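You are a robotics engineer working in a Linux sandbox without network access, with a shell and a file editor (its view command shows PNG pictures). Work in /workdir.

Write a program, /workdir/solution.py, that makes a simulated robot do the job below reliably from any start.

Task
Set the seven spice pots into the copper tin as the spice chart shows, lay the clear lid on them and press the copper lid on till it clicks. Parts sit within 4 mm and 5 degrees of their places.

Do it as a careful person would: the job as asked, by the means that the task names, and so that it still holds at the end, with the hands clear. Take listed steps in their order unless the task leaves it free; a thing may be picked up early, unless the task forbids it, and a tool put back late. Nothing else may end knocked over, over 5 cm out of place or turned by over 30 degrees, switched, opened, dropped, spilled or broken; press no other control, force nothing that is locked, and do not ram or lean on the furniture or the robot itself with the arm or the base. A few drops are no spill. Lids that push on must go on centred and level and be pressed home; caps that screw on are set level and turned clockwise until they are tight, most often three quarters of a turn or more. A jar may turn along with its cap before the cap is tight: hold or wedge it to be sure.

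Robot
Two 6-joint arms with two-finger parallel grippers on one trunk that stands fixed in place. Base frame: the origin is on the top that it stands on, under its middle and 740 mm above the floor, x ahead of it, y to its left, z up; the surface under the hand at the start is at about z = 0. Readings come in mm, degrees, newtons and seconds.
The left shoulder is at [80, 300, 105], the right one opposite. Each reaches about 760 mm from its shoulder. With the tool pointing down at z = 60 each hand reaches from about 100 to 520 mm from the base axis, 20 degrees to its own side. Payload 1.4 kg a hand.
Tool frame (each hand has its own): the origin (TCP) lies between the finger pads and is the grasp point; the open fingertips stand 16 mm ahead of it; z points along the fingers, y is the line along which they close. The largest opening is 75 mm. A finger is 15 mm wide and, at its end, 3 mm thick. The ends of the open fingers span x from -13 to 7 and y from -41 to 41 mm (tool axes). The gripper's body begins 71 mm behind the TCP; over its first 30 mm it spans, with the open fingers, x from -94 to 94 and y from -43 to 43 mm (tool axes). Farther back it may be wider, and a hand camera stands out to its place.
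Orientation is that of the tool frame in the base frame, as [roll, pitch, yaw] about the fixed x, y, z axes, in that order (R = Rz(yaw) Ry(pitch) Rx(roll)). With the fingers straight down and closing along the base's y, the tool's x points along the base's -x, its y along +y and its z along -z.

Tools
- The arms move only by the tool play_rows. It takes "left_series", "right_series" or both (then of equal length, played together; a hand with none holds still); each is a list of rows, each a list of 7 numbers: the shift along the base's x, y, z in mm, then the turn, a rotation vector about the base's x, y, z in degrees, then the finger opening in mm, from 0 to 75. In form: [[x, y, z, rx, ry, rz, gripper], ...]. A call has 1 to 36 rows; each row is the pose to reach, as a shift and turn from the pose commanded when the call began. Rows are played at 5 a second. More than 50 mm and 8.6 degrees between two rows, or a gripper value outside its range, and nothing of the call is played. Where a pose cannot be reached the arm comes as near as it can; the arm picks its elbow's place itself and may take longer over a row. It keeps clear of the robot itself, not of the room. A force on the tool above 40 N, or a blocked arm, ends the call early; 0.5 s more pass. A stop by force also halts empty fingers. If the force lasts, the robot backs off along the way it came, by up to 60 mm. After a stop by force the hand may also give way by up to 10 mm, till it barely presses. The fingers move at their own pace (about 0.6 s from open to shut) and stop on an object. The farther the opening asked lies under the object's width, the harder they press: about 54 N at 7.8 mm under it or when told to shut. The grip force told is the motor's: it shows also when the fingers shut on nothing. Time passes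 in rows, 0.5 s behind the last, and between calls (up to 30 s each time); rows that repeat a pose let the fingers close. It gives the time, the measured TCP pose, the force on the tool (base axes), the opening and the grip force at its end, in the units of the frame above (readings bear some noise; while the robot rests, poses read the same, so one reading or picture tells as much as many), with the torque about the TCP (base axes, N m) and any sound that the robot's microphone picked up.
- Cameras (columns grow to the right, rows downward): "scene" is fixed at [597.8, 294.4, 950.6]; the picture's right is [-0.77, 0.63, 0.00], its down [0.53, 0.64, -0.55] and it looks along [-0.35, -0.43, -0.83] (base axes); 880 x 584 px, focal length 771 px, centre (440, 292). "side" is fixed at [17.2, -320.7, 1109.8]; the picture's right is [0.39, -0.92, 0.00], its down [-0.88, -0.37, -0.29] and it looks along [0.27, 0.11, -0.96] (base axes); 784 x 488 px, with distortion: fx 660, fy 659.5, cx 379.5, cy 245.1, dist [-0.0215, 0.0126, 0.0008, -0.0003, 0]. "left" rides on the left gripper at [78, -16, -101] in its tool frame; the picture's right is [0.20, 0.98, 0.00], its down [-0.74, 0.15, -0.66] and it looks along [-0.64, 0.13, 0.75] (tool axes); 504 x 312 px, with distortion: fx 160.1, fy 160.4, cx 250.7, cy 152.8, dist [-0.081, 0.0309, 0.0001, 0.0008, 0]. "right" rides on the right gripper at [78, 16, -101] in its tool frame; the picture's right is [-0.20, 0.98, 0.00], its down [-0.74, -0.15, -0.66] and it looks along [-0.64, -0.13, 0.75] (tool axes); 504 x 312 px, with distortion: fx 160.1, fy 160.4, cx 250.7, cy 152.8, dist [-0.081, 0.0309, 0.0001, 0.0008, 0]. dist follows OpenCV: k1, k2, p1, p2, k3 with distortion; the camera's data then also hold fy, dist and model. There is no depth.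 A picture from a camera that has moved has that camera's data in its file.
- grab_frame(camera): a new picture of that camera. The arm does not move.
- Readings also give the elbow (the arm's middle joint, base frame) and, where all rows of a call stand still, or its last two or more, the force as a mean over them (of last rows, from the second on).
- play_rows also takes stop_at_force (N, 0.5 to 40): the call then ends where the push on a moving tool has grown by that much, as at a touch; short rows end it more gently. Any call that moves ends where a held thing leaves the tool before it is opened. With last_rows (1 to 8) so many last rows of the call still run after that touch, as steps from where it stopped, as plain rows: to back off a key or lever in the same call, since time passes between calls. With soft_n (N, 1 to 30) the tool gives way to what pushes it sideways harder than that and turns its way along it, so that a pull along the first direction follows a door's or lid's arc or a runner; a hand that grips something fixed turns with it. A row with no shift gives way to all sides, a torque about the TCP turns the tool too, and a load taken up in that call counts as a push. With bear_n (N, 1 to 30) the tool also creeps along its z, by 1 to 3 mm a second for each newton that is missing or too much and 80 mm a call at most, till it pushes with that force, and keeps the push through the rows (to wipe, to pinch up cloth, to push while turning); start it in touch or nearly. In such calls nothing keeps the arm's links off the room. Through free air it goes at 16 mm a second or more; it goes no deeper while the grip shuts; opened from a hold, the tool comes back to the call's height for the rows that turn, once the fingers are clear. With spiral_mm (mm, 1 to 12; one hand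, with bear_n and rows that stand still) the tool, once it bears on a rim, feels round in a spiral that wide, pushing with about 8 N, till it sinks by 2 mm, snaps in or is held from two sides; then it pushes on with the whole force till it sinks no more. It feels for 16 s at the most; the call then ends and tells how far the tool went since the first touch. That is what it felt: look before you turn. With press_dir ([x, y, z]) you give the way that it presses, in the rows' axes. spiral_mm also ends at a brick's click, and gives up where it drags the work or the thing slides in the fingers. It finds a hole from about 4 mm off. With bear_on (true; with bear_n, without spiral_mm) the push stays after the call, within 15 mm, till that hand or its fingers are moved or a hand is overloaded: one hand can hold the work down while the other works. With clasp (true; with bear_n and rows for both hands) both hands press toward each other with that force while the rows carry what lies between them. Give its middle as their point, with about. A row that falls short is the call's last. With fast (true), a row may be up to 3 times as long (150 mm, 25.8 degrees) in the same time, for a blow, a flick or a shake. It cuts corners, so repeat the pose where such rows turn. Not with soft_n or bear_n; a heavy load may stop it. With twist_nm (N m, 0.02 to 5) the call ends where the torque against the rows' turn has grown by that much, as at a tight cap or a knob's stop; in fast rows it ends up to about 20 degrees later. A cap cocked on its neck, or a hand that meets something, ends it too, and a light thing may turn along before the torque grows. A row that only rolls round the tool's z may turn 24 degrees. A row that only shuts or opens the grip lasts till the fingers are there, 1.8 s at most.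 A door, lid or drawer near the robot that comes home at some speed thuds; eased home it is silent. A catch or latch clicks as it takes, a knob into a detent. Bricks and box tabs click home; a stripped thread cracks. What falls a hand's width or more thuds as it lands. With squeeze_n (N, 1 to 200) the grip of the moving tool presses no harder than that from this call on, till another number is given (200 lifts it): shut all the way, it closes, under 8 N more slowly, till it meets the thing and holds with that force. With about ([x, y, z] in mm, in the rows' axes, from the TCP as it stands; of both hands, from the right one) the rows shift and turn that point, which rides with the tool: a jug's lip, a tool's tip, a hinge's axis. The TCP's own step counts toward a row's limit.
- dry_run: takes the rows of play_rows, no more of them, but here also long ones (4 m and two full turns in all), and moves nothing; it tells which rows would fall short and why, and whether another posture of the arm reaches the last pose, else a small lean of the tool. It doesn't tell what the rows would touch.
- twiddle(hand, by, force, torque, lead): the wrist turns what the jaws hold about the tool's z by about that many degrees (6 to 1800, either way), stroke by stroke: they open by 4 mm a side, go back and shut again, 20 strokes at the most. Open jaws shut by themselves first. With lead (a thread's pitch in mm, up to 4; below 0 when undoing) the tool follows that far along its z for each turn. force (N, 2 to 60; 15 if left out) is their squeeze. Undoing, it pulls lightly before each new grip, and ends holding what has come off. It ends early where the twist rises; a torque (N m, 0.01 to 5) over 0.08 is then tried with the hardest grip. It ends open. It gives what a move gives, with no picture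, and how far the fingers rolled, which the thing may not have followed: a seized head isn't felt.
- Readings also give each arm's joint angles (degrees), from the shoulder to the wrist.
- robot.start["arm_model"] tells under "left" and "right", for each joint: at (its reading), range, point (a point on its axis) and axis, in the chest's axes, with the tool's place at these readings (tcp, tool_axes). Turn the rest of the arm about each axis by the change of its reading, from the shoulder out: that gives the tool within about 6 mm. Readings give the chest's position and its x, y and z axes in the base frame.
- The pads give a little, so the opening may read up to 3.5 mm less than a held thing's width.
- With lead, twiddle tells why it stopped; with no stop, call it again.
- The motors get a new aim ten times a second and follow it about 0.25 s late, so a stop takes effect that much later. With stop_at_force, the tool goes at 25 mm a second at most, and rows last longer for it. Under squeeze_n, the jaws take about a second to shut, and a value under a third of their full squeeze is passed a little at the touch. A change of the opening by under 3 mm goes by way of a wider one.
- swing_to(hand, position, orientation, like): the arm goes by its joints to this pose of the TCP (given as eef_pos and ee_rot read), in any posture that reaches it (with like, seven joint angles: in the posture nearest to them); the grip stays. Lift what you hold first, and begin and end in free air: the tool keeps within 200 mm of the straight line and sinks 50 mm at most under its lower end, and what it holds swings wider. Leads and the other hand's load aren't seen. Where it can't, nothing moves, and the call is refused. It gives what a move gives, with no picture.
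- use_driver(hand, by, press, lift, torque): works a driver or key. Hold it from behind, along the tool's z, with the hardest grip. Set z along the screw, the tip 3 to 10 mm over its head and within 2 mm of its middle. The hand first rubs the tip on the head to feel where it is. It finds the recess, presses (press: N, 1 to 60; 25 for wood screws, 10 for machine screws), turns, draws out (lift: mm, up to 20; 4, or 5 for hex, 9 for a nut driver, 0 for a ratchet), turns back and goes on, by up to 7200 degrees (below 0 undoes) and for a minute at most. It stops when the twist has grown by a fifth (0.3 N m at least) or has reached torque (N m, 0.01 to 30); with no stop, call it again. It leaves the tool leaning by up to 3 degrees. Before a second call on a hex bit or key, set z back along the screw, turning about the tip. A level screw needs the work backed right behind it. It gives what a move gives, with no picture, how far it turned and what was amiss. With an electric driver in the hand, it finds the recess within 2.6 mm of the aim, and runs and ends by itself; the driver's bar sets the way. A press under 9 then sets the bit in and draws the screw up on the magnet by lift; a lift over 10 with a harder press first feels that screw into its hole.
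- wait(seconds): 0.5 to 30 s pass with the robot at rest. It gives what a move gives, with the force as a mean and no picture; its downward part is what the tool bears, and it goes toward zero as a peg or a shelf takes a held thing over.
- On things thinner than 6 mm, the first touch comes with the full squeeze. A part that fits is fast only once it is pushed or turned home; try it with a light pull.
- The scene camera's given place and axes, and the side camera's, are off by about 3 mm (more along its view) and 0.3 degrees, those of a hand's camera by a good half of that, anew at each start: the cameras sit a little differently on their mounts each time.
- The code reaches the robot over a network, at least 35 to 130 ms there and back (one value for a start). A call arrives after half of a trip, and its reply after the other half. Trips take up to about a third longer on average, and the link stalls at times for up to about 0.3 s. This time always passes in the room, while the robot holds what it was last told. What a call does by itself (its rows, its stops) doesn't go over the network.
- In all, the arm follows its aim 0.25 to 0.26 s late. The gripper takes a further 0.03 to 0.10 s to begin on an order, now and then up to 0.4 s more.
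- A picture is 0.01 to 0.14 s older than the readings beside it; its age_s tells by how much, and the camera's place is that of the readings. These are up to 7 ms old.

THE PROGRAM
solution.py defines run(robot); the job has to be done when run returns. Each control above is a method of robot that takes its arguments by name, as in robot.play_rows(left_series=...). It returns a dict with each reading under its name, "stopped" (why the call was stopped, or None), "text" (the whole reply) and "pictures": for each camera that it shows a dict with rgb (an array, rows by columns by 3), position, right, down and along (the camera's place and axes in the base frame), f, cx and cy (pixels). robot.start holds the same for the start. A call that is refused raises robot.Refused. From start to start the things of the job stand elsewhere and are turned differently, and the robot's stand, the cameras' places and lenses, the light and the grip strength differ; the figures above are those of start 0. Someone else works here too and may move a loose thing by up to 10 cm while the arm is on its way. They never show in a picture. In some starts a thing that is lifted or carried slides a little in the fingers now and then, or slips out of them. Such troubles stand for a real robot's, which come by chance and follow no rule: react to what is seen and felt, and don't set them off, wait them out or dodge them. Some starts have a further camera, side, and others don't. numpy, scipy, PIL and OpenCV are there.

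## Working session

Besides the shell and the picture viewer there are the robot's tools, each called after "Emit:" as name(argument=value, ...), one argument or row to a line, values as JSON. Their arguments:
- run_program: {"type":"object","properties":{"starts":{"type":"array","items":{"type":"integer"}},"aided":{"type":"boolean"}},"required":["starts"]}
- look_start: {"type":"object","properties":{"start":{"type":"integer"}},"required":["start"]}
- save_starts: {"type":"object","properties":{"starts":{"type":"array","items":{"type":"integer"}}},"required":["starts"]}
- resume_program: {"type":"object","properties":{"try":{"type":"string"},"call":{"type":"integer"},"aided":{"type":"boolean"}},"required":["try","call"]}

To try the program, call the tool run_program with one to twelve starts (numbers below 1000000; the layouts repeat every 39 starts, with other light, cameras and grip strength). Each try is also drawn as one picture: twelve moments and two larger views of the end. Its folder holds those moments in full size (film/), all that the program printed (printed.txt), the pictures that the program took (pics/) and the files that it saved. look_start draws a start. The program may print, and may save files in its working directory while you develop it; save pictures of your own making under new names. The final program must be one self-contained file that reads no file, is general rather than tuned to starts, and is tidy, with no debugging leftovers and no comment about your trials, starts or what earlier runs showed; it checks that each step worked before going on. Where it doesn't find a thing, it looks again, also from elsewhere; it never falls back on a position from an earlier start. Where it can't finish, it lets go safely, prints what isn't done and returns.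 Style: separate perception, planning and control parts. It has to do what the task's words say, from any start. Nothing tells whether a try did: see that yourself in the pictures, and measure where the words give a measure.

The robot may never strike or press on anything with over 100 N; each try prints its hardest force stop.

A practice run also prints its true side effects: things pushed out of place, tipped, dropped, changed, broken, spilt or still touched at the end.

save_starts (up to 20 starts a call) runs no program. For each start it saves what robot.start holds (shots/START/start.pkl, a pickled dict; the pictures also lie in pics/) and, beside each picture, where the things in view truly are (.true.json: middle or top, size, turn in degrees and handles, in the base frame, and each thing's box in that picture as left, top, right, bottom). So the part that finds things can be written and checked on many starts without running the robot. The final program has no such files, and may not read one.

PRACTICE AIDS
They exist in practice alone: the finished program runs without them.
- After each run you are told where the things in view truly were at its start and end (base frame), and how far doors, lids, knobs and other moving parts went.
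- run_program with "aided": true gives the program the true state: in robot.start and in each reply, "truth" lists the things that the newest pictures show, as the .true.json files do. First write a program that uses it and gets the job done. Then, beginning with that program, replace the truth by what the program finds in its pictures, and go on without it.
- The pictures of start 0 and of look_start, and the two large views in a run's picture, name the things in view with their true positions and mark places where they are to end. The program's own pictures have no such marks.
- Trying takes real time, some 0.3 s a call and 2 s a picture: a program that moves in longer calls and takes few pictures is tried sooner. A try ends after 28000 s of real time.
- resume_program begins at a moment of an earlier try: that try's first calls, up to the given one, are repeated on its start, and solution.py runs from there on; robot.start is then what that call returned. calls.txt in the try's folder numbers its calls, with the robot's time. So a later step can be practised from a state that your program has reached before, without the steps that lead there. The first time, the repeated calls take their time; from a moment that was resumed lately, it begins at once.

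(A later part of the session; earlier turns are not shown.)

Emit:
run_program(
  starts=[148,151,153,154,155,157,161,166,170,175,179,184],
)

```text
start 148: the program ran to its end; ended at 324 s after 291 calls; force stops 0; side effects: none; picture: runs/041_start148/film.png
truly, at the start (base frame, mm): copper spice tin middle [287.0, -112.0, 33.0], turned -90.0 degrees; salt pot middle [226.0, -243.0, 28.0], turned 176.0 degrees; turmeric pot middle [128.0, -152.0, 18.0], turned -46.0 degrees; chilli pot middle [462.0, -135.0, 28.0], turned 157.0 degrees; fennel pot middle [451.0, 57.0, 28.0], turned 124.0 degrees; mustard pot middle [193.0, -357.0, 28.0], turned 42.0 degrees; dry mango pot middle [215.0, 37.0, 28.0], turned -65.0 degrees; cumin pot middle [436.0, -230.0, 28.0], turned -110.0 degrees; clear inner lid middle [333.0, 253.0, 19.0], turned 126.0 degrees; copper window lid middle [388.0, -447.0, 32.0], turned 99.0 degrees; saffron napkin middle [595.0, 291.0, 17.0], its own corners [[678.0, 376.0, 1.0], [582.0, 344.0, 1.0], [527.0, 293.0, 1.0], [649.0, 209.0, 3.0]], 29% lying open; teak board middle [327.0, -112.0, 5.0], turned -90.0 degrees; spice chart middle [616.0, -81.0, 133.0], turned -91.0 degrees; red checked tea towel middle [409.0, -645.0, 27.0], its own corners [[535.0, -681.0, 5.0], [433.0, -644.0, 1.0], [270.0, -605.0, 3.0], [407.0, -572.0, 1.0]], 18% lying open
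truly, at the end (base frame, mm): copper spice tin middle [287.0, -112.0, 33.0], turned -90.0 degrees; salt pot middle [288.0, -112.0, 32.0], turned -161.0 degrees; turmeric pot middle [338.0, -82.0, 32.0], turned 14.0 degrees; chilli pot middle [338.0, -140.0, 32.0], turned -161.0 degrees; fennel pot middle [287.0, -171.0, 32.0], turned -164.0 degrees; mustard pot middle [236.0, -141.0, 32.0], turned 132.0 degrees; dry mango pot middle [237.0, -83.0, 32.0], turned -41.0 degrees; cumin pot middle [287.0, -53.0, 32.0], turned 77.0 degrees; clear inner lid middle [286.0, -113.0, 59.0], turned 72.0 degrees; copper window lid middle [287.0, -112.0, 69.0], turned 165.0 degrees; red checked tea towel middle [409.0, -645.0, 27.0], its own corners [[535.0, -681.0, 5.0], [433.0, -644.0, 1.0], [270.0, -605.0, 3.0], [407.0, -572.0, 1.0]], 18% lying open; teak board middle [327.0, -112.0, 5.0], turned -90.0 degrees; saffron napkin middle [595.0, 291.0, 17.0], its own corners [[678.0, 376.0, 1.0], [582.0, 344.0, 1.0], [527.0, 293.0, 1.0], [649.0, 209.0, 3.0]], 29% lying open

start 151: the program ran to its end; ended at 365 s after 298 calls; force stops 0; side effects: none; picture: runs/041_start151/film.png
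truly, at the start (base frame, mm): copper spice tin middle [290.0, 0.0, 33.0], turned -90.0 degrees; salt pot middle [288.0, -150.0, 28.0], turned -90.0 degrees; turmeric pot middle [360.0, 164.0, 28.0], turned -67.0 degrees; chilli pot middle [459.0, 49.0, 28.0], turned 17.0 degrees; fennel pot middle [109.0, -5.0, 18.0], turned 151.0 degrees; mustard pot middle [130.0, -211.0, 18.0], turned 28.0 degrees; dry mango pot middle [178.0, 208.0, 28.0], turned -15.0 degrees; cumin pot middle [110.0, -118.0, 18.0], turned -141.0 degrees; clear inner lid middle [364.0, 361.0, 19.0], turned -7.0 degrees; copper window lid middle [310.0, -305.0, 32.0], turned -90.0 degrees; saffron napkin middle [596.0, 391.0, 18.0], its own corners [[677.0, 476.0, 1.0], [582.0, 444.0, 1.0], [526.0, 393.0, 1.0], [648.0, 309.0, 2.0]], 30% lying open; red checked tea towel middle [409.0, -545.0, 27.0], its own corners [[535.0, -581.0, 5.0], [433.0, -544.0, 1.0], [270.0, -505.0, 3.0], [407.0, -472.0, 1.0]], 18% lying open; teak board middle [330.0, 0.0, 5.0], turned -90.0 degrees; spice chart middle [621.0, -6.0, 133.0], turned -88.0 degrees
truly, at the end (base frame, mm): copper spice tin middle [290.0, 0.0, 33.0], turned -90.0 degrees; salt pot middle [290.0, 0.0, 32.0], turned -61.0 degrees; turmeric pot middle [341.0, 29.0, 32.0], turned -84.0 degrees; chilli pot middle [341.0, -28.0, 32.0], turned 60.0 degrees; fennel pot middle [290.0, -59.0, 32.0], turned -117.0 degrees; mustard pot middle [240.0, -29.0, 32.0], turned -175.0 degrees; dry mango pot middle [240.0, 30.0, 32.0], turned 70.0 degrees; cumin pot middle [291.0, 59.0, 32.0], turned -123.0 degrees; clear inner lid middle [290.0, -1.0, 59.0], turned -73.0 degrees; copper window lid middle [290.0, 0.0, 69.0], turned -18.0 degrees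; red checked tea towel middle [409.0, -545.0, 27.0], its own corners [[535.0, -581.0, 5.0], [433.0, -544.0, 1.0], [270.0, -505.0, 3.0], [407.0, -472.0, 1.0]], 18% lying open; teak board middle [330.0, 0.0, 5.0], turned -90.0 degrees; saffron napkin middle [596.0, 391.0, 18.0], its own corners [[677.0, 476.0, 1.0], [582.0, 444.0, 1.0], [526.0, 393.0, 1.0], [648.0, 309.0, 2.0]], 30% lying open
fennel: it slipped out of the fingers

start 153: the program ran to its end; ended at 368 s after 302 calls; force stops 0; side effects: none; picture: runs/041_start153/film.png
truly, at the start (base frame, mm): copper spice tin middle [316.0, 14.0, 33.0], turned 87.0 degrees; salt pot middle [240.0, -154.0, 28.0], turned -163.0 degrees; turmeric pot middle [413.0, 154.0, 28.0], turned 170.0 degrees; chilli pot middle [466.0, -91.0, 28.0], turned -79.0 degrees; fennel pot middle [125.0, -19.0, 18.0], turned -88.0 degrees; mustard pot middle [118.0, -182.0, 18.0], turned 170.0 degrees; dry mango pot middle [163.0, 239.0, 28.0], turned -101.0 degrees; cumin pot middle [372.0, -150.0, 28.0], turned -90.0 degrees; clear inner lid middle [390.0, 312.0, 19.0], turned -84.0 degrees; copper window lid middle [310.0, -305.0, 32.0], turned -90.0 degrees; saffron napkin middle [596.0, 391.0, 18.0], its own corners [[677.0, 476.0, 1.0], [582.0, 444.0, 1.0], [526.0, 393.0, 1.0], [648.0, 309.0, 2.0]], 30% lying open; red checked tea towel middle [409.0, -545.0, 27.0], its own corners [[535.0, -581.0, 5.0], [433.0, -544.0, 1.0], [270.0, -505.0, 3.0], [407.0, -472.0, 1.0]], 18% lying open; teak board middle [330.0, 0.0, 5.0], turned -90.0 degrees; spice chart middle [620.0, 0.0, 133.0], turned -91.0 degrees
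truly, at the end (base frame, mm): copper spice tin middle [316.0, 14.0, 33.0], turned 87.0 degrees; salt pot middle [317.0, 14.0, 32.0], turned -133.0 degrees; turmeric pot middle [367.0, 43.0, 32.0], turned -39.0 degrees; chilli pot middle [366.0, -16.0, 32.0], turned -61.0 degrees; fennel pot middle [316.0, -45.0, 32.0], turned 7.0 degrees; mustard pot middle [266.0, -16.0, 32.0], turned -46.0 degrees; dry mango pot middle [265.0, 43.0, 32.0], turned -114.0 degrees; cumin pot middle [316.0, 71.0, 32.0], turned 84.0 degrees; clear inner lid middle [316.0, 13.0, 59.0], turned -137.0 degrees; copper window lid middle [316.0, 14.0, 69.0], turned -6.0 degrees; red checked tea towel middle [409.0, -545.0, 27.0], its own corners [[535.0, -581.0, 5.0], [433.0, -544.0, 1.0], [270.0, -505.0, 3.0], [407.0, -472.0, 1.0]], 18% lying open; teak board middle [330.0, 0.0, 5.0], turned -90.0 degrees; saffron napkin middle [596.0, 391.0, 18.0], its own corners [[677.0, 476.0, 1.0], [582.0, 444.0, 1.0], [526.0, 393.0, 1.0], [648.0, 309.0, 2.0]], 30% lying open

start 154: the program ran to its end; ended at 457 s after 371 calls; force stops 0; side effects: none; picture: runs/041_start154/film.png
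truly, at the start (base frame, mm): copper spice tin middle [221.0, -201.0, 33.0], turned 5.0 degrees; salt pot middle [456.0, -392.0, 28.0], turned -144.0 degrees; turmeric pot middle [462.0, -97.0, 28.0], turned 84.0 degrees; chilli pot middle [440.0, -252.0, 28.0], turned 122.0 degrees; fennel pot middle [366.0, -132.0, 28.0], turned -106.0 degrees; mustard pot middle [165.0, -378.0, 28.0], turned 68.0 degrees; dry mango pot middle [129.0, -43.0, 18.0], turned 113.0 degrees; cumin pot middle [190.0, -475.0, 28.0], turned -16.0 degrees; clear inner lid middle [363.0, 115.0, 19.0], turned -25.0 degrees; copper window lid middle [391.0, -553.0, 32.0], turned -80.0 degrees; teak board middle [330.0, -200.0, 5.0], turned -90.0 degrees; spice chart middle [617.0, -251.0, 133.0], turned -89.0 degrees; saffron napkin middle [596.0, 191.0, 18.0], its own corners [[677.0, 276.0, 1.0], [582.0, 244.0, 1.0], [526.0, 193.0, 1.0], [648.0, 109.0, 2.0]], 30% lying open
truly, at the end (base frame, mm): copper spice tin middle [221.0, -201.0, 33.0], turned 5.0 degrees; salt pot middle [221.0, -202.0, 32.0], turned -86.0 degrees; turmeric pot middle [273.0, -173.0, 32.0], turned 169.0 degrees; chilli pot middle [272.0, -230.0, 32.0], turned -165.0 degrees; fennel pot middle [221.0, -260.0, 32.0], turned -115.0 degrees; mustard pot middle [172.0, -231.0, 32.0], turned -172.0 degrees; dry mango pot middle [171.0, -172.0, 32.0], turned 59.0 degrees; cumin pot middle [222.0, -142.0, 32.0], turned -127.0 degrees; clear inner lid middle [221.0, -202.0, 59.0], turned 5.0 degrees; copper window lid middle [221.0, -201.0, 69.0], turned -13.0 degrees; teak board middle [330.0, -200.0, 5.0], turned -90.0 degrees; saffron napkin middle [596.0, 191.0, 18.0], its own corners [[677.0, 276.0, 1.0],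 [582.0, 244.0, 1.0], [526.0, 193.0, 1.0], [648.0, 109.0, 2.0]], 30% lying open; red checked tea towel middle [409.0, -745.0, 27.0], its own corners [[535.0, -781.0, 5.0], [433.0, -744.0, 1.0], [270.0, -705.0, 3.0], [407.0, -672.0, 1.0]], 18% lying open; spice chart middle [617.0, -251.0, 133.0], turned -89.0 degrees
salt: it slipped out of the fingers
chilli: it slipped out of the fingers
mustard: it slipped out of the fingers

start 155: the program ran to its end; ended at 363 s after 308 calls; force stops 0; side effects: none; picture: runs/041_start155/film.png
truly, at the start (base frame, mm): copper spice tin middle [290.0, 100.0, 33.0], turned -90.0 degrees; salt pot middle [465.0, -26.0, 28.0], turned -104.0 degrees; turmeric pot middle [132.0, 67.0, 18.0], turned 41.0 degrees; chilli pot middle [448.0, 122.0, 28.0], turned 54.0 degrees; fennel pot middle [123.0, 195.0, 18.0], turned 175.0 degrees; mustard pot middle [285.0, -55.0, 28.0], turned 74.0 degrees; dry mango pot middle [399.0, 251.0, 28.0], turned -56.0 degrees; cumin pot middle [146.0, -135.0, 24.0], turned -128.0 degrees; clear inner lid middle [235.0, 430.0, 19.0], turned 69.0 degrees; copper window lid middle [310.0, -205.0, 32.0], turned -90.0 degrees; red checked tea towel middle [409.0, -445.0, 27.0], its own corners [[535.0, -481.0, 5.0], [433.0, -444.0, 1.0], [270.0, -405.0, 3.0], [407.0, -372.0, 1.0]], 18% lying open; teak board middle [330.0, 100.0, 5.0], turned -90.0 degrees; saffron napkin middle [596.0, 491.0, 18.0], its own corners [[677.0, 576.0, 1.0], [582.0, 544.0, 1.0], [526.0, 493.0, 1.0], [648.0, 409.0, 2.0]], 30% lying open; spice chart middle [624.0, 96.0, 133.0], turned -90.0 degrees
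truly, at the end (base frame, mm): copper spice tin middle [290.0, 100.0, 33.0], turned -90.0 degrees; salt pot middle [292.0, 100.0, 32.0], turned -79.0 degrees; turmeric pot middle [342.0, 128.0, 32.0], turned 77.0 degrees; chilli pot middle [341.0, 71.0, 32.0], turned 139.0 degrees; fennel pot middle [291.0, 43.0, 32.0], turned -89.0 degrees; mustard pot middle [239.0, 71.0, 32.0], turned 134.0 degrees; dry mango pot middle [241.0, 129.0, 32.0], turned 40.0 degrees; cumin pot middle [291.0, 158.0, 32.0], turned -69.0 degrees; clear inner lid middle [289.0, 99.0, 59.0], turned -4.0 degrees; copper window lid middle [290.0, 100.0, 69.0], turned -12.0 degrees; red checked tea towel middle [409.0, -445.0, 27.0], its own corners [[535.0, -481.0, 5.0], [433.0, -444.0, 1.0], [270.0, -405.0, 3.0], [407.0, -372.0, 1.0]], 18% lying open; teak board middle [330.0, 100.0, 5.0], turned -90.0 degrees; saffron napkin middle [596.0, 491.0, 18.0], its own corners [[677.0, 576.0, 1.0], [582.0, 544.0, 1.0], [526.0, 493.0, 1.0], [648.0, 409.0, 2.0]], 30% lying open

start 157: the program ran to its end; ended at 347 s after 292 calls; force stops 0; side effects: none; picture: runs/041_start157/film.png
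truly, at the start (base frame, mm): copper spice tin middle [178.0, -13.0, 33.0], turned 95.0 degrees; salt pot middle [337.0, 18.0, 28.0], turned -168.0 degrees; turmeric pot middle [446.0, -51.0, 28.0], turned -170.0 degrees; chilli pot middle [427.0, -131.0, 28.0], turned 95.0 degrees; fennel pot middle [133.0, 177.0, 18.0], turned 95.0 degrees; mustard pot middle [124.0, -166.0, 18.0], turned 177.0 degrees; dry mango pot middle [255.0, 176.0, 28.0], turned -13.0 degrees; cumin pot middle [185.0, -257.0, 28.0], turned 145.0 degrees; clear inner lid middle [275.0, 345.0, 19.0], turned 64.0 degrees; copper window lid middle [387.0, -310.0, 32.0], turned 75.0 degrees; saffron napkin middle [596.0, 391.0, 18.0], its own corners [[677.0, 476.0, 1.0], [582.0, 444.0, 1.0], [526.0, 393.0, 1.0], [648.0, 309.0, 2.0]], 30% lying open; red checked tea towel middle [409.0, -545.0, 27.0], its own corners [[535.0, -581.0, 5.0], [433.0, -544.0, 1.0], [270.0, -505.0, 3.0], [407.0, -472.0, 1.0]], 18% lying open; teak board middle [330.0, 0.0, 5.0], turned -90.0 degrees; spice chart middle [612.0, 10.0, 133.0], turned -90.0 degrees
truly, at the end (base frame, mm): copper spice tin middle [178.0, -13.0, 33.0], turned 94.0 degrees; salt pot middle [178.0, -13.0, 32.0], turned -150.0 degrees; turmeric pot middle [229.0, 16.0, 32.0], turned -98.0 degrees; chilli pot middle [229.0, -41.0, 32.0], turned -55.0 degrees; fennel pot middle [180.0, -71.0, 32.0], turned 77.0 degrees; mustard pot middle [127.0, -42.0, 32.0], turned 177.0 degrees; dry mango pot middle [128.0, 16.0, 32.0], turned 73.0 degrees; cumin pot middle [180.0, 45.0, 32.0], turned -101.0 degrees; clear inner lid middle [177.0, -14.0, 59.0], turned -14.0 degrees; copper window lid middle [178.0, -13.0, 69.0], turned 141.0 degrees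; red checked tea towel middle [409.0, -545.0, 27.0], its own corners [[535.0, -581.0, 5.0], [433.0, -544.0, 1.0], [270.0, -505.0, 3.0], [407.0, -472.0, 1.0]], 18% lying open; teak board middle [330.0, 0.0, 5.0], turned -90.0 degrees; saffron napkin middle [596.0, 391.0, 18.0], its own corners [[677.0, 476.0, 1.0], [582.0, 444.0, 1.0], [526.0, 393.0, 1.0], [648.0, 309.0, 2.0]], 30% lying open; spice chart middle [612.0, 10.0, 133.0], turned -90.0 degrees

start 161: the program ran to its end; ended at 394 s after 325 calls; force stops 0; side effects: none; picture: runs/041_start161/film.png
truly, at the start (base frame, mm): copper spice tin middle [290.0, -100.0, 33.0], turned -90.0 degrees; salt pot middle [288.0, -250.0, 28.0], turned -90.0 degrees; turmeric pot middle [349.0, 80.0, 28.0], turned 14.0 degrees; chilli pot middle [454.0, -119.0, 28.0], turned 146.0 degrees; fennel pot middle [137.0, -154.0, 23.0], turned -56.0 degrees; mustard pot middle [186.0, -269.0, 28.0], turned -4.0 degrees; dry mango pot middle [113.0, 71.0, 18.0], turned -138.0 degrees; cumin pot middle [125.0, -60.0, 18.0], turned 48.0 degrees; clear inner lid middle [291.0, 275.0, 19.0], turned -132.0 degrees; copper window lid middle [310.0, -405.0, 32.0], turned -90.0 degrees; saffron napkin middle [596.0, 291.0, 18.0], its own corners [[677.0, 376.0, 1.0], [582.0, 344.0, 1.0], [526.0, 293.0, 1.0], [648.0, 209.0, 2.0]], 30% lying open; teak board middle [330.0, -100.0, 5.0], turned -90.0 degrees; spice chart middle [618.0, -136.0, 133.0], turned -88.0 degrees; red checked tea towel middle [409.0, -645.0, 27.0], its own corners [[535.0, -681.0, 5.0], [433.0, -644.0, 1.0], [270.0, -605.0, 3.0], [407.0, -572.0, 1.0]], 18% lying open
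truly, at the end (base frame, mm): copper spice tin middle [290.0, -100.0, 33.0], turned -90.0 degrees; salt pot middle [291.0, -100.0, 32.0], turned -60.0 degrees; turmeric pot middle [341.0, -70.0, 32.0], turned -28.0 degrees; chilli pot middle [340.0, -129.0, 32.0], turned 176.0 degrees; fennel pot middle [291.0, -159.0, 32.0], turned -132.0 degrees; mustard pot middle [239.0, -129.0, 32.0], turned 44.0 degrees; dry mango pot middle [240.0, -69.0, 32.0], turned -133.0 degrees; cumin pot middle [290.0, -42.0, 32.0], turned 114.0 degrees; clear inner lid middle [290.0, -101.0, 59.0], turned -179.0 degrees; copper window lid middle [290.0, -100.0, 69.0], turned -24.0 degrees; red checked tea towel middle [409.0, -645.0, 27.0], its own corners [[535.0, -681.0, 5.0], [433.0, -644.0, 1.0], [270.0, -605.0, 3.0], [407.0, -572.0, 1.0]], 18% lying open; saffron napkin middle [596.0, 291.0, 18.0], its own corners [[677.0, 376.0, 1.0], [582.0, 344.0, 1.0], [526.0, 293.0, 1.0], [648.0, 209.0, 2.0]], 30% lying open; teak board middle [330.0, -100.0, 5.0], turned -90.0 degrees
turmeric: it slipped out of the fingers
turmeric: it slipped out of the fingers
turmeric: it slipped out of the fingers

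start 166: the program ran to its end; ended at 404 s after 344 calls; force stops 0; side effects: none; picture: runs/041_start166/film.png
truly, at the start (base frame, mm): copper spice tin middle [290.0, 0.0, 33.0], turned -90.0 degrees; salt pot middle [118.0, -109.0, 18.0], turned 0.0 degrees; turmeric pot middle [372.0, 150.0, 28.0], turned -90.0 degrees; chilli pot middle [432.0, 63.0, 28.0], turned 90.0 degrees; fennel pot middle [126.0, 42.0, 18.0], turned -98.0 degrees; mustard pot middle [343.0, -170.0, 28.0], turned 108.0 degrees; dry mango pot middle [118.0, 181.0, 18.0], turned -91.0 degrees; cumin pot middle [437.0, -171.0, 28.0], turned 116.0 degrees; clear inner lid middle [323.0, 351.0, 19.0], turned 11.0 degrees; copper window lid middle [326.0, -333.0, 32.0], turned 2.0 degrees; saffron napkin middle [596.0, 391.0, 18.0], its own corners [[677.0, 476.0, 1.0], [582.0, 444.0, 1.0], [526.0, 393.0, 1.0], [648.0, 309.0, 2.0]], 30% lying open; red checked tea towel middle [409.0, -545.0, 27.0], its own corners [[535.0, -581.0, 5.0], [433.0, -544.0, 1.0], [270.0, -505.0, 3.0], [407.0, -472.0, 1.0]], 18% lying open; teak board middle [330.0, 0.0, 5.0], turned -90.0 degrees; spice chart middle [620.0, -51.0, 133.0], turned -90.0 degrees
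truly, at the end (base frame, mm): copper spice tin middle [290.0, 0.0, 33.0], turned -90.0 degrees; salt pot middle [290.0, 0.0, 32.0], turned -30.0 degrees; turmeric pot middle [341.0, 28.0, 32.0], turned -96.0 degrees; chilli pot middle [340.0, -30.0, 32.0], turned -180.0 degrees; fennel pot middle [290.0, -59.0, 32.0], turned 3.0 degrees; mustard pot middle [239.0, -30.0, 32.0], turned -162.0 degrees; dry mango pot middle [240.0, 29.0, 32.0], turned -55.0 degrees; cumin pot middle [291.0, 59.0, 32.0], turned -81.0 degrees; clear inner lid middle [289.0, -1.0, 59.0], turned -49.0 degrees; copper window lid middle [290.0, 0.0, 69.0], turned 86.0 degrees; red checked tea towel middle [409.0, -545.0, 27.0], its own corners [[535.0, -581.0, 5.0], [433.0, -544.0, 1.0], [270.0, -505.0, 3.0], [407.0, -472.0, 1.0]], 18% lying open; teak board middle [330.0, 0.0, 5.0], turned -90.0 degrees; saffron napkin middle [596.0, 391.0, 18.0], its own corners [[677.0, 476.0, 1.0], [582.0, 444.0, 1.0], [526.0, 393.0, 1.0], [648.0, 309.0, 2.0]], 30% lying open

start 170: the program ran to its end; ended at 391 s after 306 calls; force stops 0; side effects: none; picture: runs/041_start170/film.png
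truly, at the start (base frame, mm): copper spice tin middle [290.0, 0.0, 33.0], turned -90.0 degrees; salt pot middle [345.0, -162.0, 28.0], turned 169.0 degrees; turmeric pot middle [436.0, 98.0, 28.0], turned -71.0 degrees; chilli pot middle [463.0, -223.0, 28.0], turned -106.0 degrees; fennel pot middle [111.0, -27.0, 18.0], turned -179.0 degrees; mustard pot middle [137.0, -171.0, 23.0], turned -110.0 degrees; dry mango pot middle [185.0, 140.0, 28.0], turned -5.0 degrees; cumin pot middle [449.0, -116.0, 28.0], turned -38.0 degrees; clear inner lid middle [310.0, 384.0, 19.0], turned -76.0 degrees; copper window lid middle [310.0, -305.0, 32.0], turned -90.0 degrees; saffron napkin middle [596.0, 391.0, 18.0], its own corners [[677.0, 476.0, 1.0], [582.0, 444.0, 1.0], [526.0, 393.0, 1.0], [648.0, 309.0, 2.0]], 30% lying open; red checked tea towel middle [409.0, -545.0, 27.0], its own corners [[535.0, -581.0, 5.0], [433.0, -544.0, 1.0], [270.0, -505.0, 3.0], [407.0, -472.0, 1.0]], 18% lying open; teak board middle [330.0, 0.0, 5.0], turned -90.0 degrees; spice chart middle [614.0, 26.0, 133.0], turned -91.0 degrees
truly, at the end (base frame, mm): copper spice tin middle [290.0, 0.0, 33.0], turned -90.0 degrees; salt pot middle [291.0, -1.0, 32.0], turned -168.0 degrees; turmeric pot middle [339.0, 30.0, 32.0], turned 32.0 degrees; chilli pot middle [341.0, -28.0, 32.0], turned -52.0 degrees; fennel pot middle [291.0, -59.0, 32.0], turned -90.0 degrees; mustard pot middle [239.0, -30.0, 32.0], turned 57.0 degrees; dry mango pot middle [239.0, 29.0, 32.0], turned 127.0 degrees; cumin pot middle [290.0, 59.0, 32.0], turned 124.0 degrees; clear inner lid middle [289.0, -1.0, 59.0], turned -148.0 degrees; copper window lid middle [290.0, 0.0, 69.0], turned -24.0 degrees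; red checked tea towel middle [409.0, -545.0, 27.0], its own corners [[535.0, -581.0, 5.0], [433.0, -544.0, 1.0], [270.0, -505.0, 3.0], [407.0, -472.0, 1.0]], 18% lying open; teak board middle [330.0, 0.0, 5.0], turned -90.0 degrees; saffron napkin middle [596.0, 391.0, 18.0], its own corners [[677.0, 476.0, 1.0], [582.0, 444.0, 1.0], [526.0, 393.0, 1.0], [648.0, 309.0, 2.0]], 30% lying open; spice chart middle [614.0, 26.0, 133.0], turned -91.0 degrees
fennel: it is no longer under the hand

start 175: the program ran to its end; ended at 344 s after 312 calls; force stops 0; side effects: none; picture: runs/041_start175/film.png
truly, at the start (base frame, mm): copper spice tin middle [290.0, -200.0, 33.0], turned -90.0 degrees; salt pot middle [143.0, -162.0, 24.0], turned 122.0 degrees; turmeric pot middle [454.0, -32.0, 28.0], turned 11.0 degrees; chilli pot middle [456.0, -350.0, 28.0], turned -90.0 degrees; fennel pot middle [370.0, -50.0, 28.0], turned 138.0 degrees; mustard pot middle [290.0, -340.0, 28.0], turned -26.0 degrees; dry mango pot middle [116.0, -34.0, 18.0], turned -112.0 degrees; cumin pot middle [444.0, -279.0, 28.0], turned -95.0 degrees; clear inner lid middle [337.0, 194.0, 19.0], turned 173.0 degrees; copper window lid middle [392.0, -492.0, 32.0], turned -86.0 degrees; teak board middle [330.0, -200.0, 5.0], turned -90.0 degrees; spice chart middle [610.0, -200.0, 133.0], turned -90.0 degrees; saffron napkin middle [596.0, 191.0, 18.0], its own corners [[677.0, 276.0, 1.0], [582.0, 244.0, 1.0], [526.0, 193.0, 1.0], [648.0, 109.0, 2.0]], 30% lying open; blue board middle [455.0, -400.0, -142.0], turned -90.0 degrees
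truly, at the end (base frame, mm): copper spice tin middle [290.0, -200.0, 33.0], turned -90.0 degrees; salt pot middle [291.0, -201.0, 32.0], turned 75.0 degrees; turmeric pot middle [340.0, -170.0, 32.0], turned 66.0 degrees; chilli pot middle [341.0, -229.0, 32.0], turned -14.0 degrees; fennel pot middle [290.0, -258.0, 32.0], turned 85.0 degrees; mustard pot middle [239.0, -228.0, 32.0], turned 124.0 degrees; dry mango pot middle [240.0, -169.0, 32.0], turned -168.0 degrees; cumin pot middle [291.0, -141.0, 32.0], turned -88.0 degrees; clear inner lid middle [290.0, -200.0, 59.0], turned -139.0 degrees; copper window lid middle [290.0, -200.0, 69.0], turned -32.0 degrees; teak board middle [330.0, -200.0, 5.0], turned -90.0 degrees; saffron napkin middle [596.0, 191.0, 18.0], its own corners [[677.0, 276.0, 1.0], [582.0, 244.0, 1.0], [526.0, 193.0, 1.0], [648.0, 109.0, 2.0]], 30% lying open; red checked tea towel middle [409.0, -745.0, 27.0], its own corners [[535.0, -781.0, 5.0], [433.0, -744.0, 1.0], [270.0, -705.0, 3.0], [407.0, -672.0, 1.0]], 18% lying open; blue board middle [455.0, -400.0, -142.0], turned -90.0 degrees; spice chart middle [610.0, -200.0, 133.0], turned -90.0 degrees
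chilli: it is no longer under the hand

start 179: the program ran to its end; ended at 486 s after 359 calls; force stops 0; side effects: none; picture: runs/041_start179/film.png
truly, at the start (base frame, mm): copper spice tin middle [290.0, -200.0, 33.0], turned -90.0 degrees; salt pot middle [119.0, -121.0, 18.0], turned -145.0 degrees; turmeric pot middle [418.0, 75.0, 28.0], turned -38.0 degrees; chilli pot middle [370.0, -349.0, 28.0], turned -38.0 degrees; fennel pot middle [435.0, -124.0, 28.0], turned 101.0 degrees; mustard pot middle [140.0, -403.0, 23.0], turned 138.0 degrees; dry mango pot middle [456.0, -225.0, 28.0], turned 158.0 degrees; cumin pot middle [149.0, -248.0, 25.0], turned 178.0 degrees; clear inner lid middle [227.0, 136.0, 19.0], turned -48.0 degrees; copper window lid middle [310.0, -505.0, 32.0], turned -90.0 degrees; teak board middle [330.0, -200.0, 5.0], turned -90.0 degrees; saffron napkin middle [596.0, 191.0, 18.0], its own corners [[677.0, 276.0, 1.0], [582.0, 244.0, 1.0], [526.0, 193.0, 1.0], [648.0, 109.0, 2.0]], 30% lying open; spice chart middle [624.0, -173.0, 133.0], turned -89.0 degrees
truly, at the end (base frame, mm): copper spice tin middle [290.0, -200.0, 33.0], turned -90.0 degrees; salt pot middle [289.0, -202.0, 32.0], turned -159.0 degrees; turmeric pot middle [341.0, -170.0, 32.0], turned -6.0 degrees; chilli pot middle [341.0, -229.0, 32.0], turned 51.0 degrees; fennel pot middle [292.0, -259.0, 32.0], turned 69.0 degrees; mustard pot middle [239.0, -230.0, 32.0], turned 173.0 degrees; dry mango pot middle [239.0, -170.0, 32.0], turned -138.0 degrees; cumin pot middle [290.0, -142.0, 32.0], turned 94.0 degrees; clear inner lid middle [290.0, -201.0, 59.0], turned 18.0 degrees; copper window lid middle [290.0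, -200.0, 69.0], turned -32.0 degrees; teak board middle [330.0, -200.0, 5.0], turned -90.0 degrees; saffron napkin middle [596.0, 191.0, 18.0], its own corners [[677.0, 276.0, 1.0], [582.0, 244.0, 1.0], [526.0, 193.0, 1.0], [648.0, 109.0, 2.0]], 30% lying open; red checked tea towel middle [409.0, -745.0, 27.0], its own corners [[535.0, -781.0, 5.0], [433.0, -744.0, 1.0], [270.0, -705.0, 3.0], [407.0, -672.0, 1.0]], 18% lying open; spice chart middle [624.0, -173.0, 133.0], turned -89.0 degrees
salt: it slipped out of the fingers
salt: it slipped out of the fingers
salt: it slipped out of the fingers
salt: it slipped out of the fingers

start 184: the program ran to its end; ended at 436 s after 344 calls; force stops 0; side effects: none; picture: runs/041_start184/film.png
truly, at the start (base frame, mm): copper spice tin middle [290.0, -100.0, 33.0], turned -90.0 degrees; salt pot middle [458.0, -2.0, 28.0], turned 62.0 degrees; turmeric pot middle [143.0, 134.0, 24.0], turned -171.0 degrees; chilli pot middle [454.0, -183.0, 28.0], turned -124.0 degrees; fennel pot middle [120.0, 42.0, 18.0], turned -54.0 degrees; mustard pot middle [289.0, -244.0, 28.0], turned 56.0 degrees; dry mango pot middle [126.0, -131.0, 18.0], turned -177.0 degrees; cumin pot middle [372.0, -250.0, 28.0], turned -90.0 degrees; clear inner lid middle [361.0, 207.0, 19.0], turned -5.0 degrees; copper window lid middle [310.0, -405.0, 32.0], turned -90.0 degrees; saffron napkin middle [596.0, 291.0, 18.0], its own corners [[677.0, 376.0, 1.0], [582.0, 344.0, 1.0], [526.0, 293.0, 1.0], [648.0, 209.0, 2.0]], 30% lying open; teak board middle [330.0, -100.0, 5.0], turned -90.0 degrees; spice chart middle [619.0, -126.0, 133.0], turned -90.0 degrees; red checked tea towel middle [409.0, -645.0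, 27.0], its own corners [[535.0, -681.0, 5.0], [433.0, -644.0, 1.0], [270.0, -605.0, 3.0], [407.0, -572.0, 1.0]], 18% lying open
truly, at the end (base frame, mm): copper spice tin middle [290.0, -100.0, 33.0], turned -90.0 degrees; salt pot middle [290.0, -101.0, 32.0], turned 68.0 degrees; turmeric pot middle [340.0, -71.0, 32.0], turned -147.0 degrees; chilli pot middle [341.0, -129.0, 32.0], turned -84.0 degrees; fennel pot middle [289.0, -158.0, 32.0], turned 67.0 degrees; mustard pot middle [239.0, -129.0, 32.0], turned 158.0 degrees; dry mango pot middle [239.0, -71.0, 32.0], turned -160.0 degrees; cumin pot middle [289.0, -41.0, 32.0], turned 107.0 degrees; clear inner lid middle [289.0, -101.0, 59.0], turned -5.0 degrees; copper window lid middle [290.0, -100.0, 69.0], turned -24.0 degrees; red checked tea towel middle [409.0, -645.0, 27.0], its own corners [[535.0, -681.0, 5.0], [433.0, -644.0, 1.0], [270.0, -605.0, 3.0], [407.0, -572.0, 1.0]], 18% lying open; saffron napkin middle [596.0, 291.0, 18.0], its own corners [[677.0, 376.0, 1.0], [582.0, 344.0, 1.0], [526.0, 293.0, 1.0], [648.0, 209.0, 2.0]], 30% lying open; teak board middle [330.0, -100.0, 5.0], turned -90.0 degrees
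fennel: it slipped out of the fingers
chilli: it slipped out of the fingers
turmeric: it is no longer under the hand
```

```bash
cd /workdir/dev && python3 - <<'E'
import numpy as np
S=[(0,0),(50.4,29.1),(50.4,-29.1),(0,-58.2),(-50.4,-29.1),(-50.4,29.1),(0,58.2),(0,0),(0,0)]
D={148:[(287,-112),(288,-112),(338,-82),(338,-140),(287,-171),(236,-141),(237,-83),(287,-53),(286,-113),(287,-112)],
151:[(290,0),(290,0),(341,29),(341,-28),(290,-59),(240,-29),(240,30),(291,59),(290,-1),(290,0)],
153:[(316,14),(317,14),(367,43),(366,-16),(316,-45),(266,-16),(265,43),(316,71),(316,13),(316,14)],
154:[(221,-201),(221,-202),(273,-173),(272,-230),(221,-260),(172,-231),(171,-172),(222,-142),(221,-202),(221,-201)],
155:[(290,100),(292,100),(342,128),(341,71),(291,43),(239,71),(241,129),(291,158),(289,99),(290,100)],
157:[(178,-13),(178,-13),(229,16),(229,-41),(180,-71),(127,-42),(128,16),(180,45),(177,-14),(178,-13)],
161:[(290,-100),(291,-100),(341,-70),(340,-129),(291,-159),(239,-129),(240,-69),(290,-42),(290,-101),(290,-100)],
166:[(290,0),(290,0),(341,28),(340,-30),(290,-59),(239,-30),(240,29),(291,59),(289,-1),(290,0)],
170:[(290,0),(291,-1),(339,30),(341,-28),(291,-59),(239,-30),(239,29),(290,59),(289,-1),(290,0)],
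175:[(290,-200),(291,-201),(340,-170),(341,-229),(290,-258),(239,-228),(240,-169),(291,-141),(290,-200),(290,-200)],
179:[(290,-200),(289,-202),(341,-170),(341,-229),(292,-259),(239,-230),(239,-170),(290,-142),(290,-201),(290,-200)],
184:[(290,-100),(290,-101),(340,-71),(341,-129),(289,-158),(239,-129),(239,-71),(289,-41),(289,-101),(290,-100)]}
for s,v in D.items():
    t=np.array(v[0]);print(s,round(max(np.hypot(*(np.array(p)-t-o)) for p,o in zip(v[1:],S)),1),end='; ')
E
echo; cmp ../solution.py bak41/solution.py && echo same; cd ../runs; grep -c slipped 041_start*/printed.txt; grep -l "no longer" 041_start*/printed.txt; grep -l Stopped 041_start*/printed.txt
```

```text
148 1.4; 151 1.3; 153 1.2; 154 1.9; 155 2.0; 157 2.0; 161 1.9; 166 1.4; 170 1.7; 175 1.9; 179 2.2; 184 1.4; 
same
041_start148/printed.txt:0
041_start151/printed.txt:1
041_start153/printed.txt:0
041_start154/printed.txt:3
041_start155/printed.txt:0
041_start157/printed.txt:0
041_start161/printed.txt:3
041_start166/printed.txt:0
041_start170/printed.txt:0
041_start175/printed.txt:0
041_start179/printed.txt:4
041_start184/printed.txt:2
041_start170/printed.txt
041_start175/printed.txt
041_start184/printed.txt
```

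View /workdir/runs/041_start155/film.png

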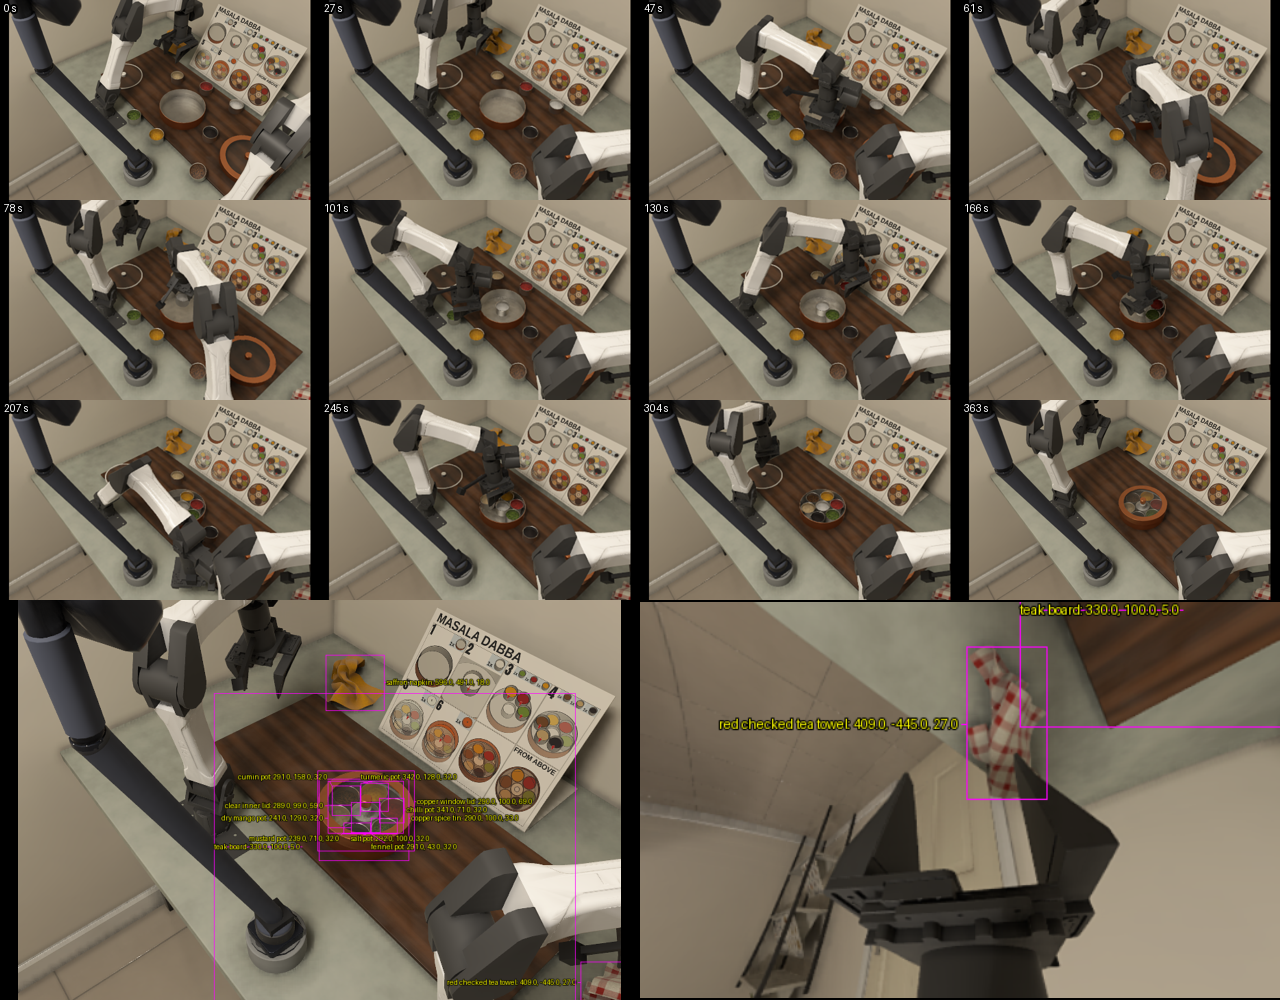

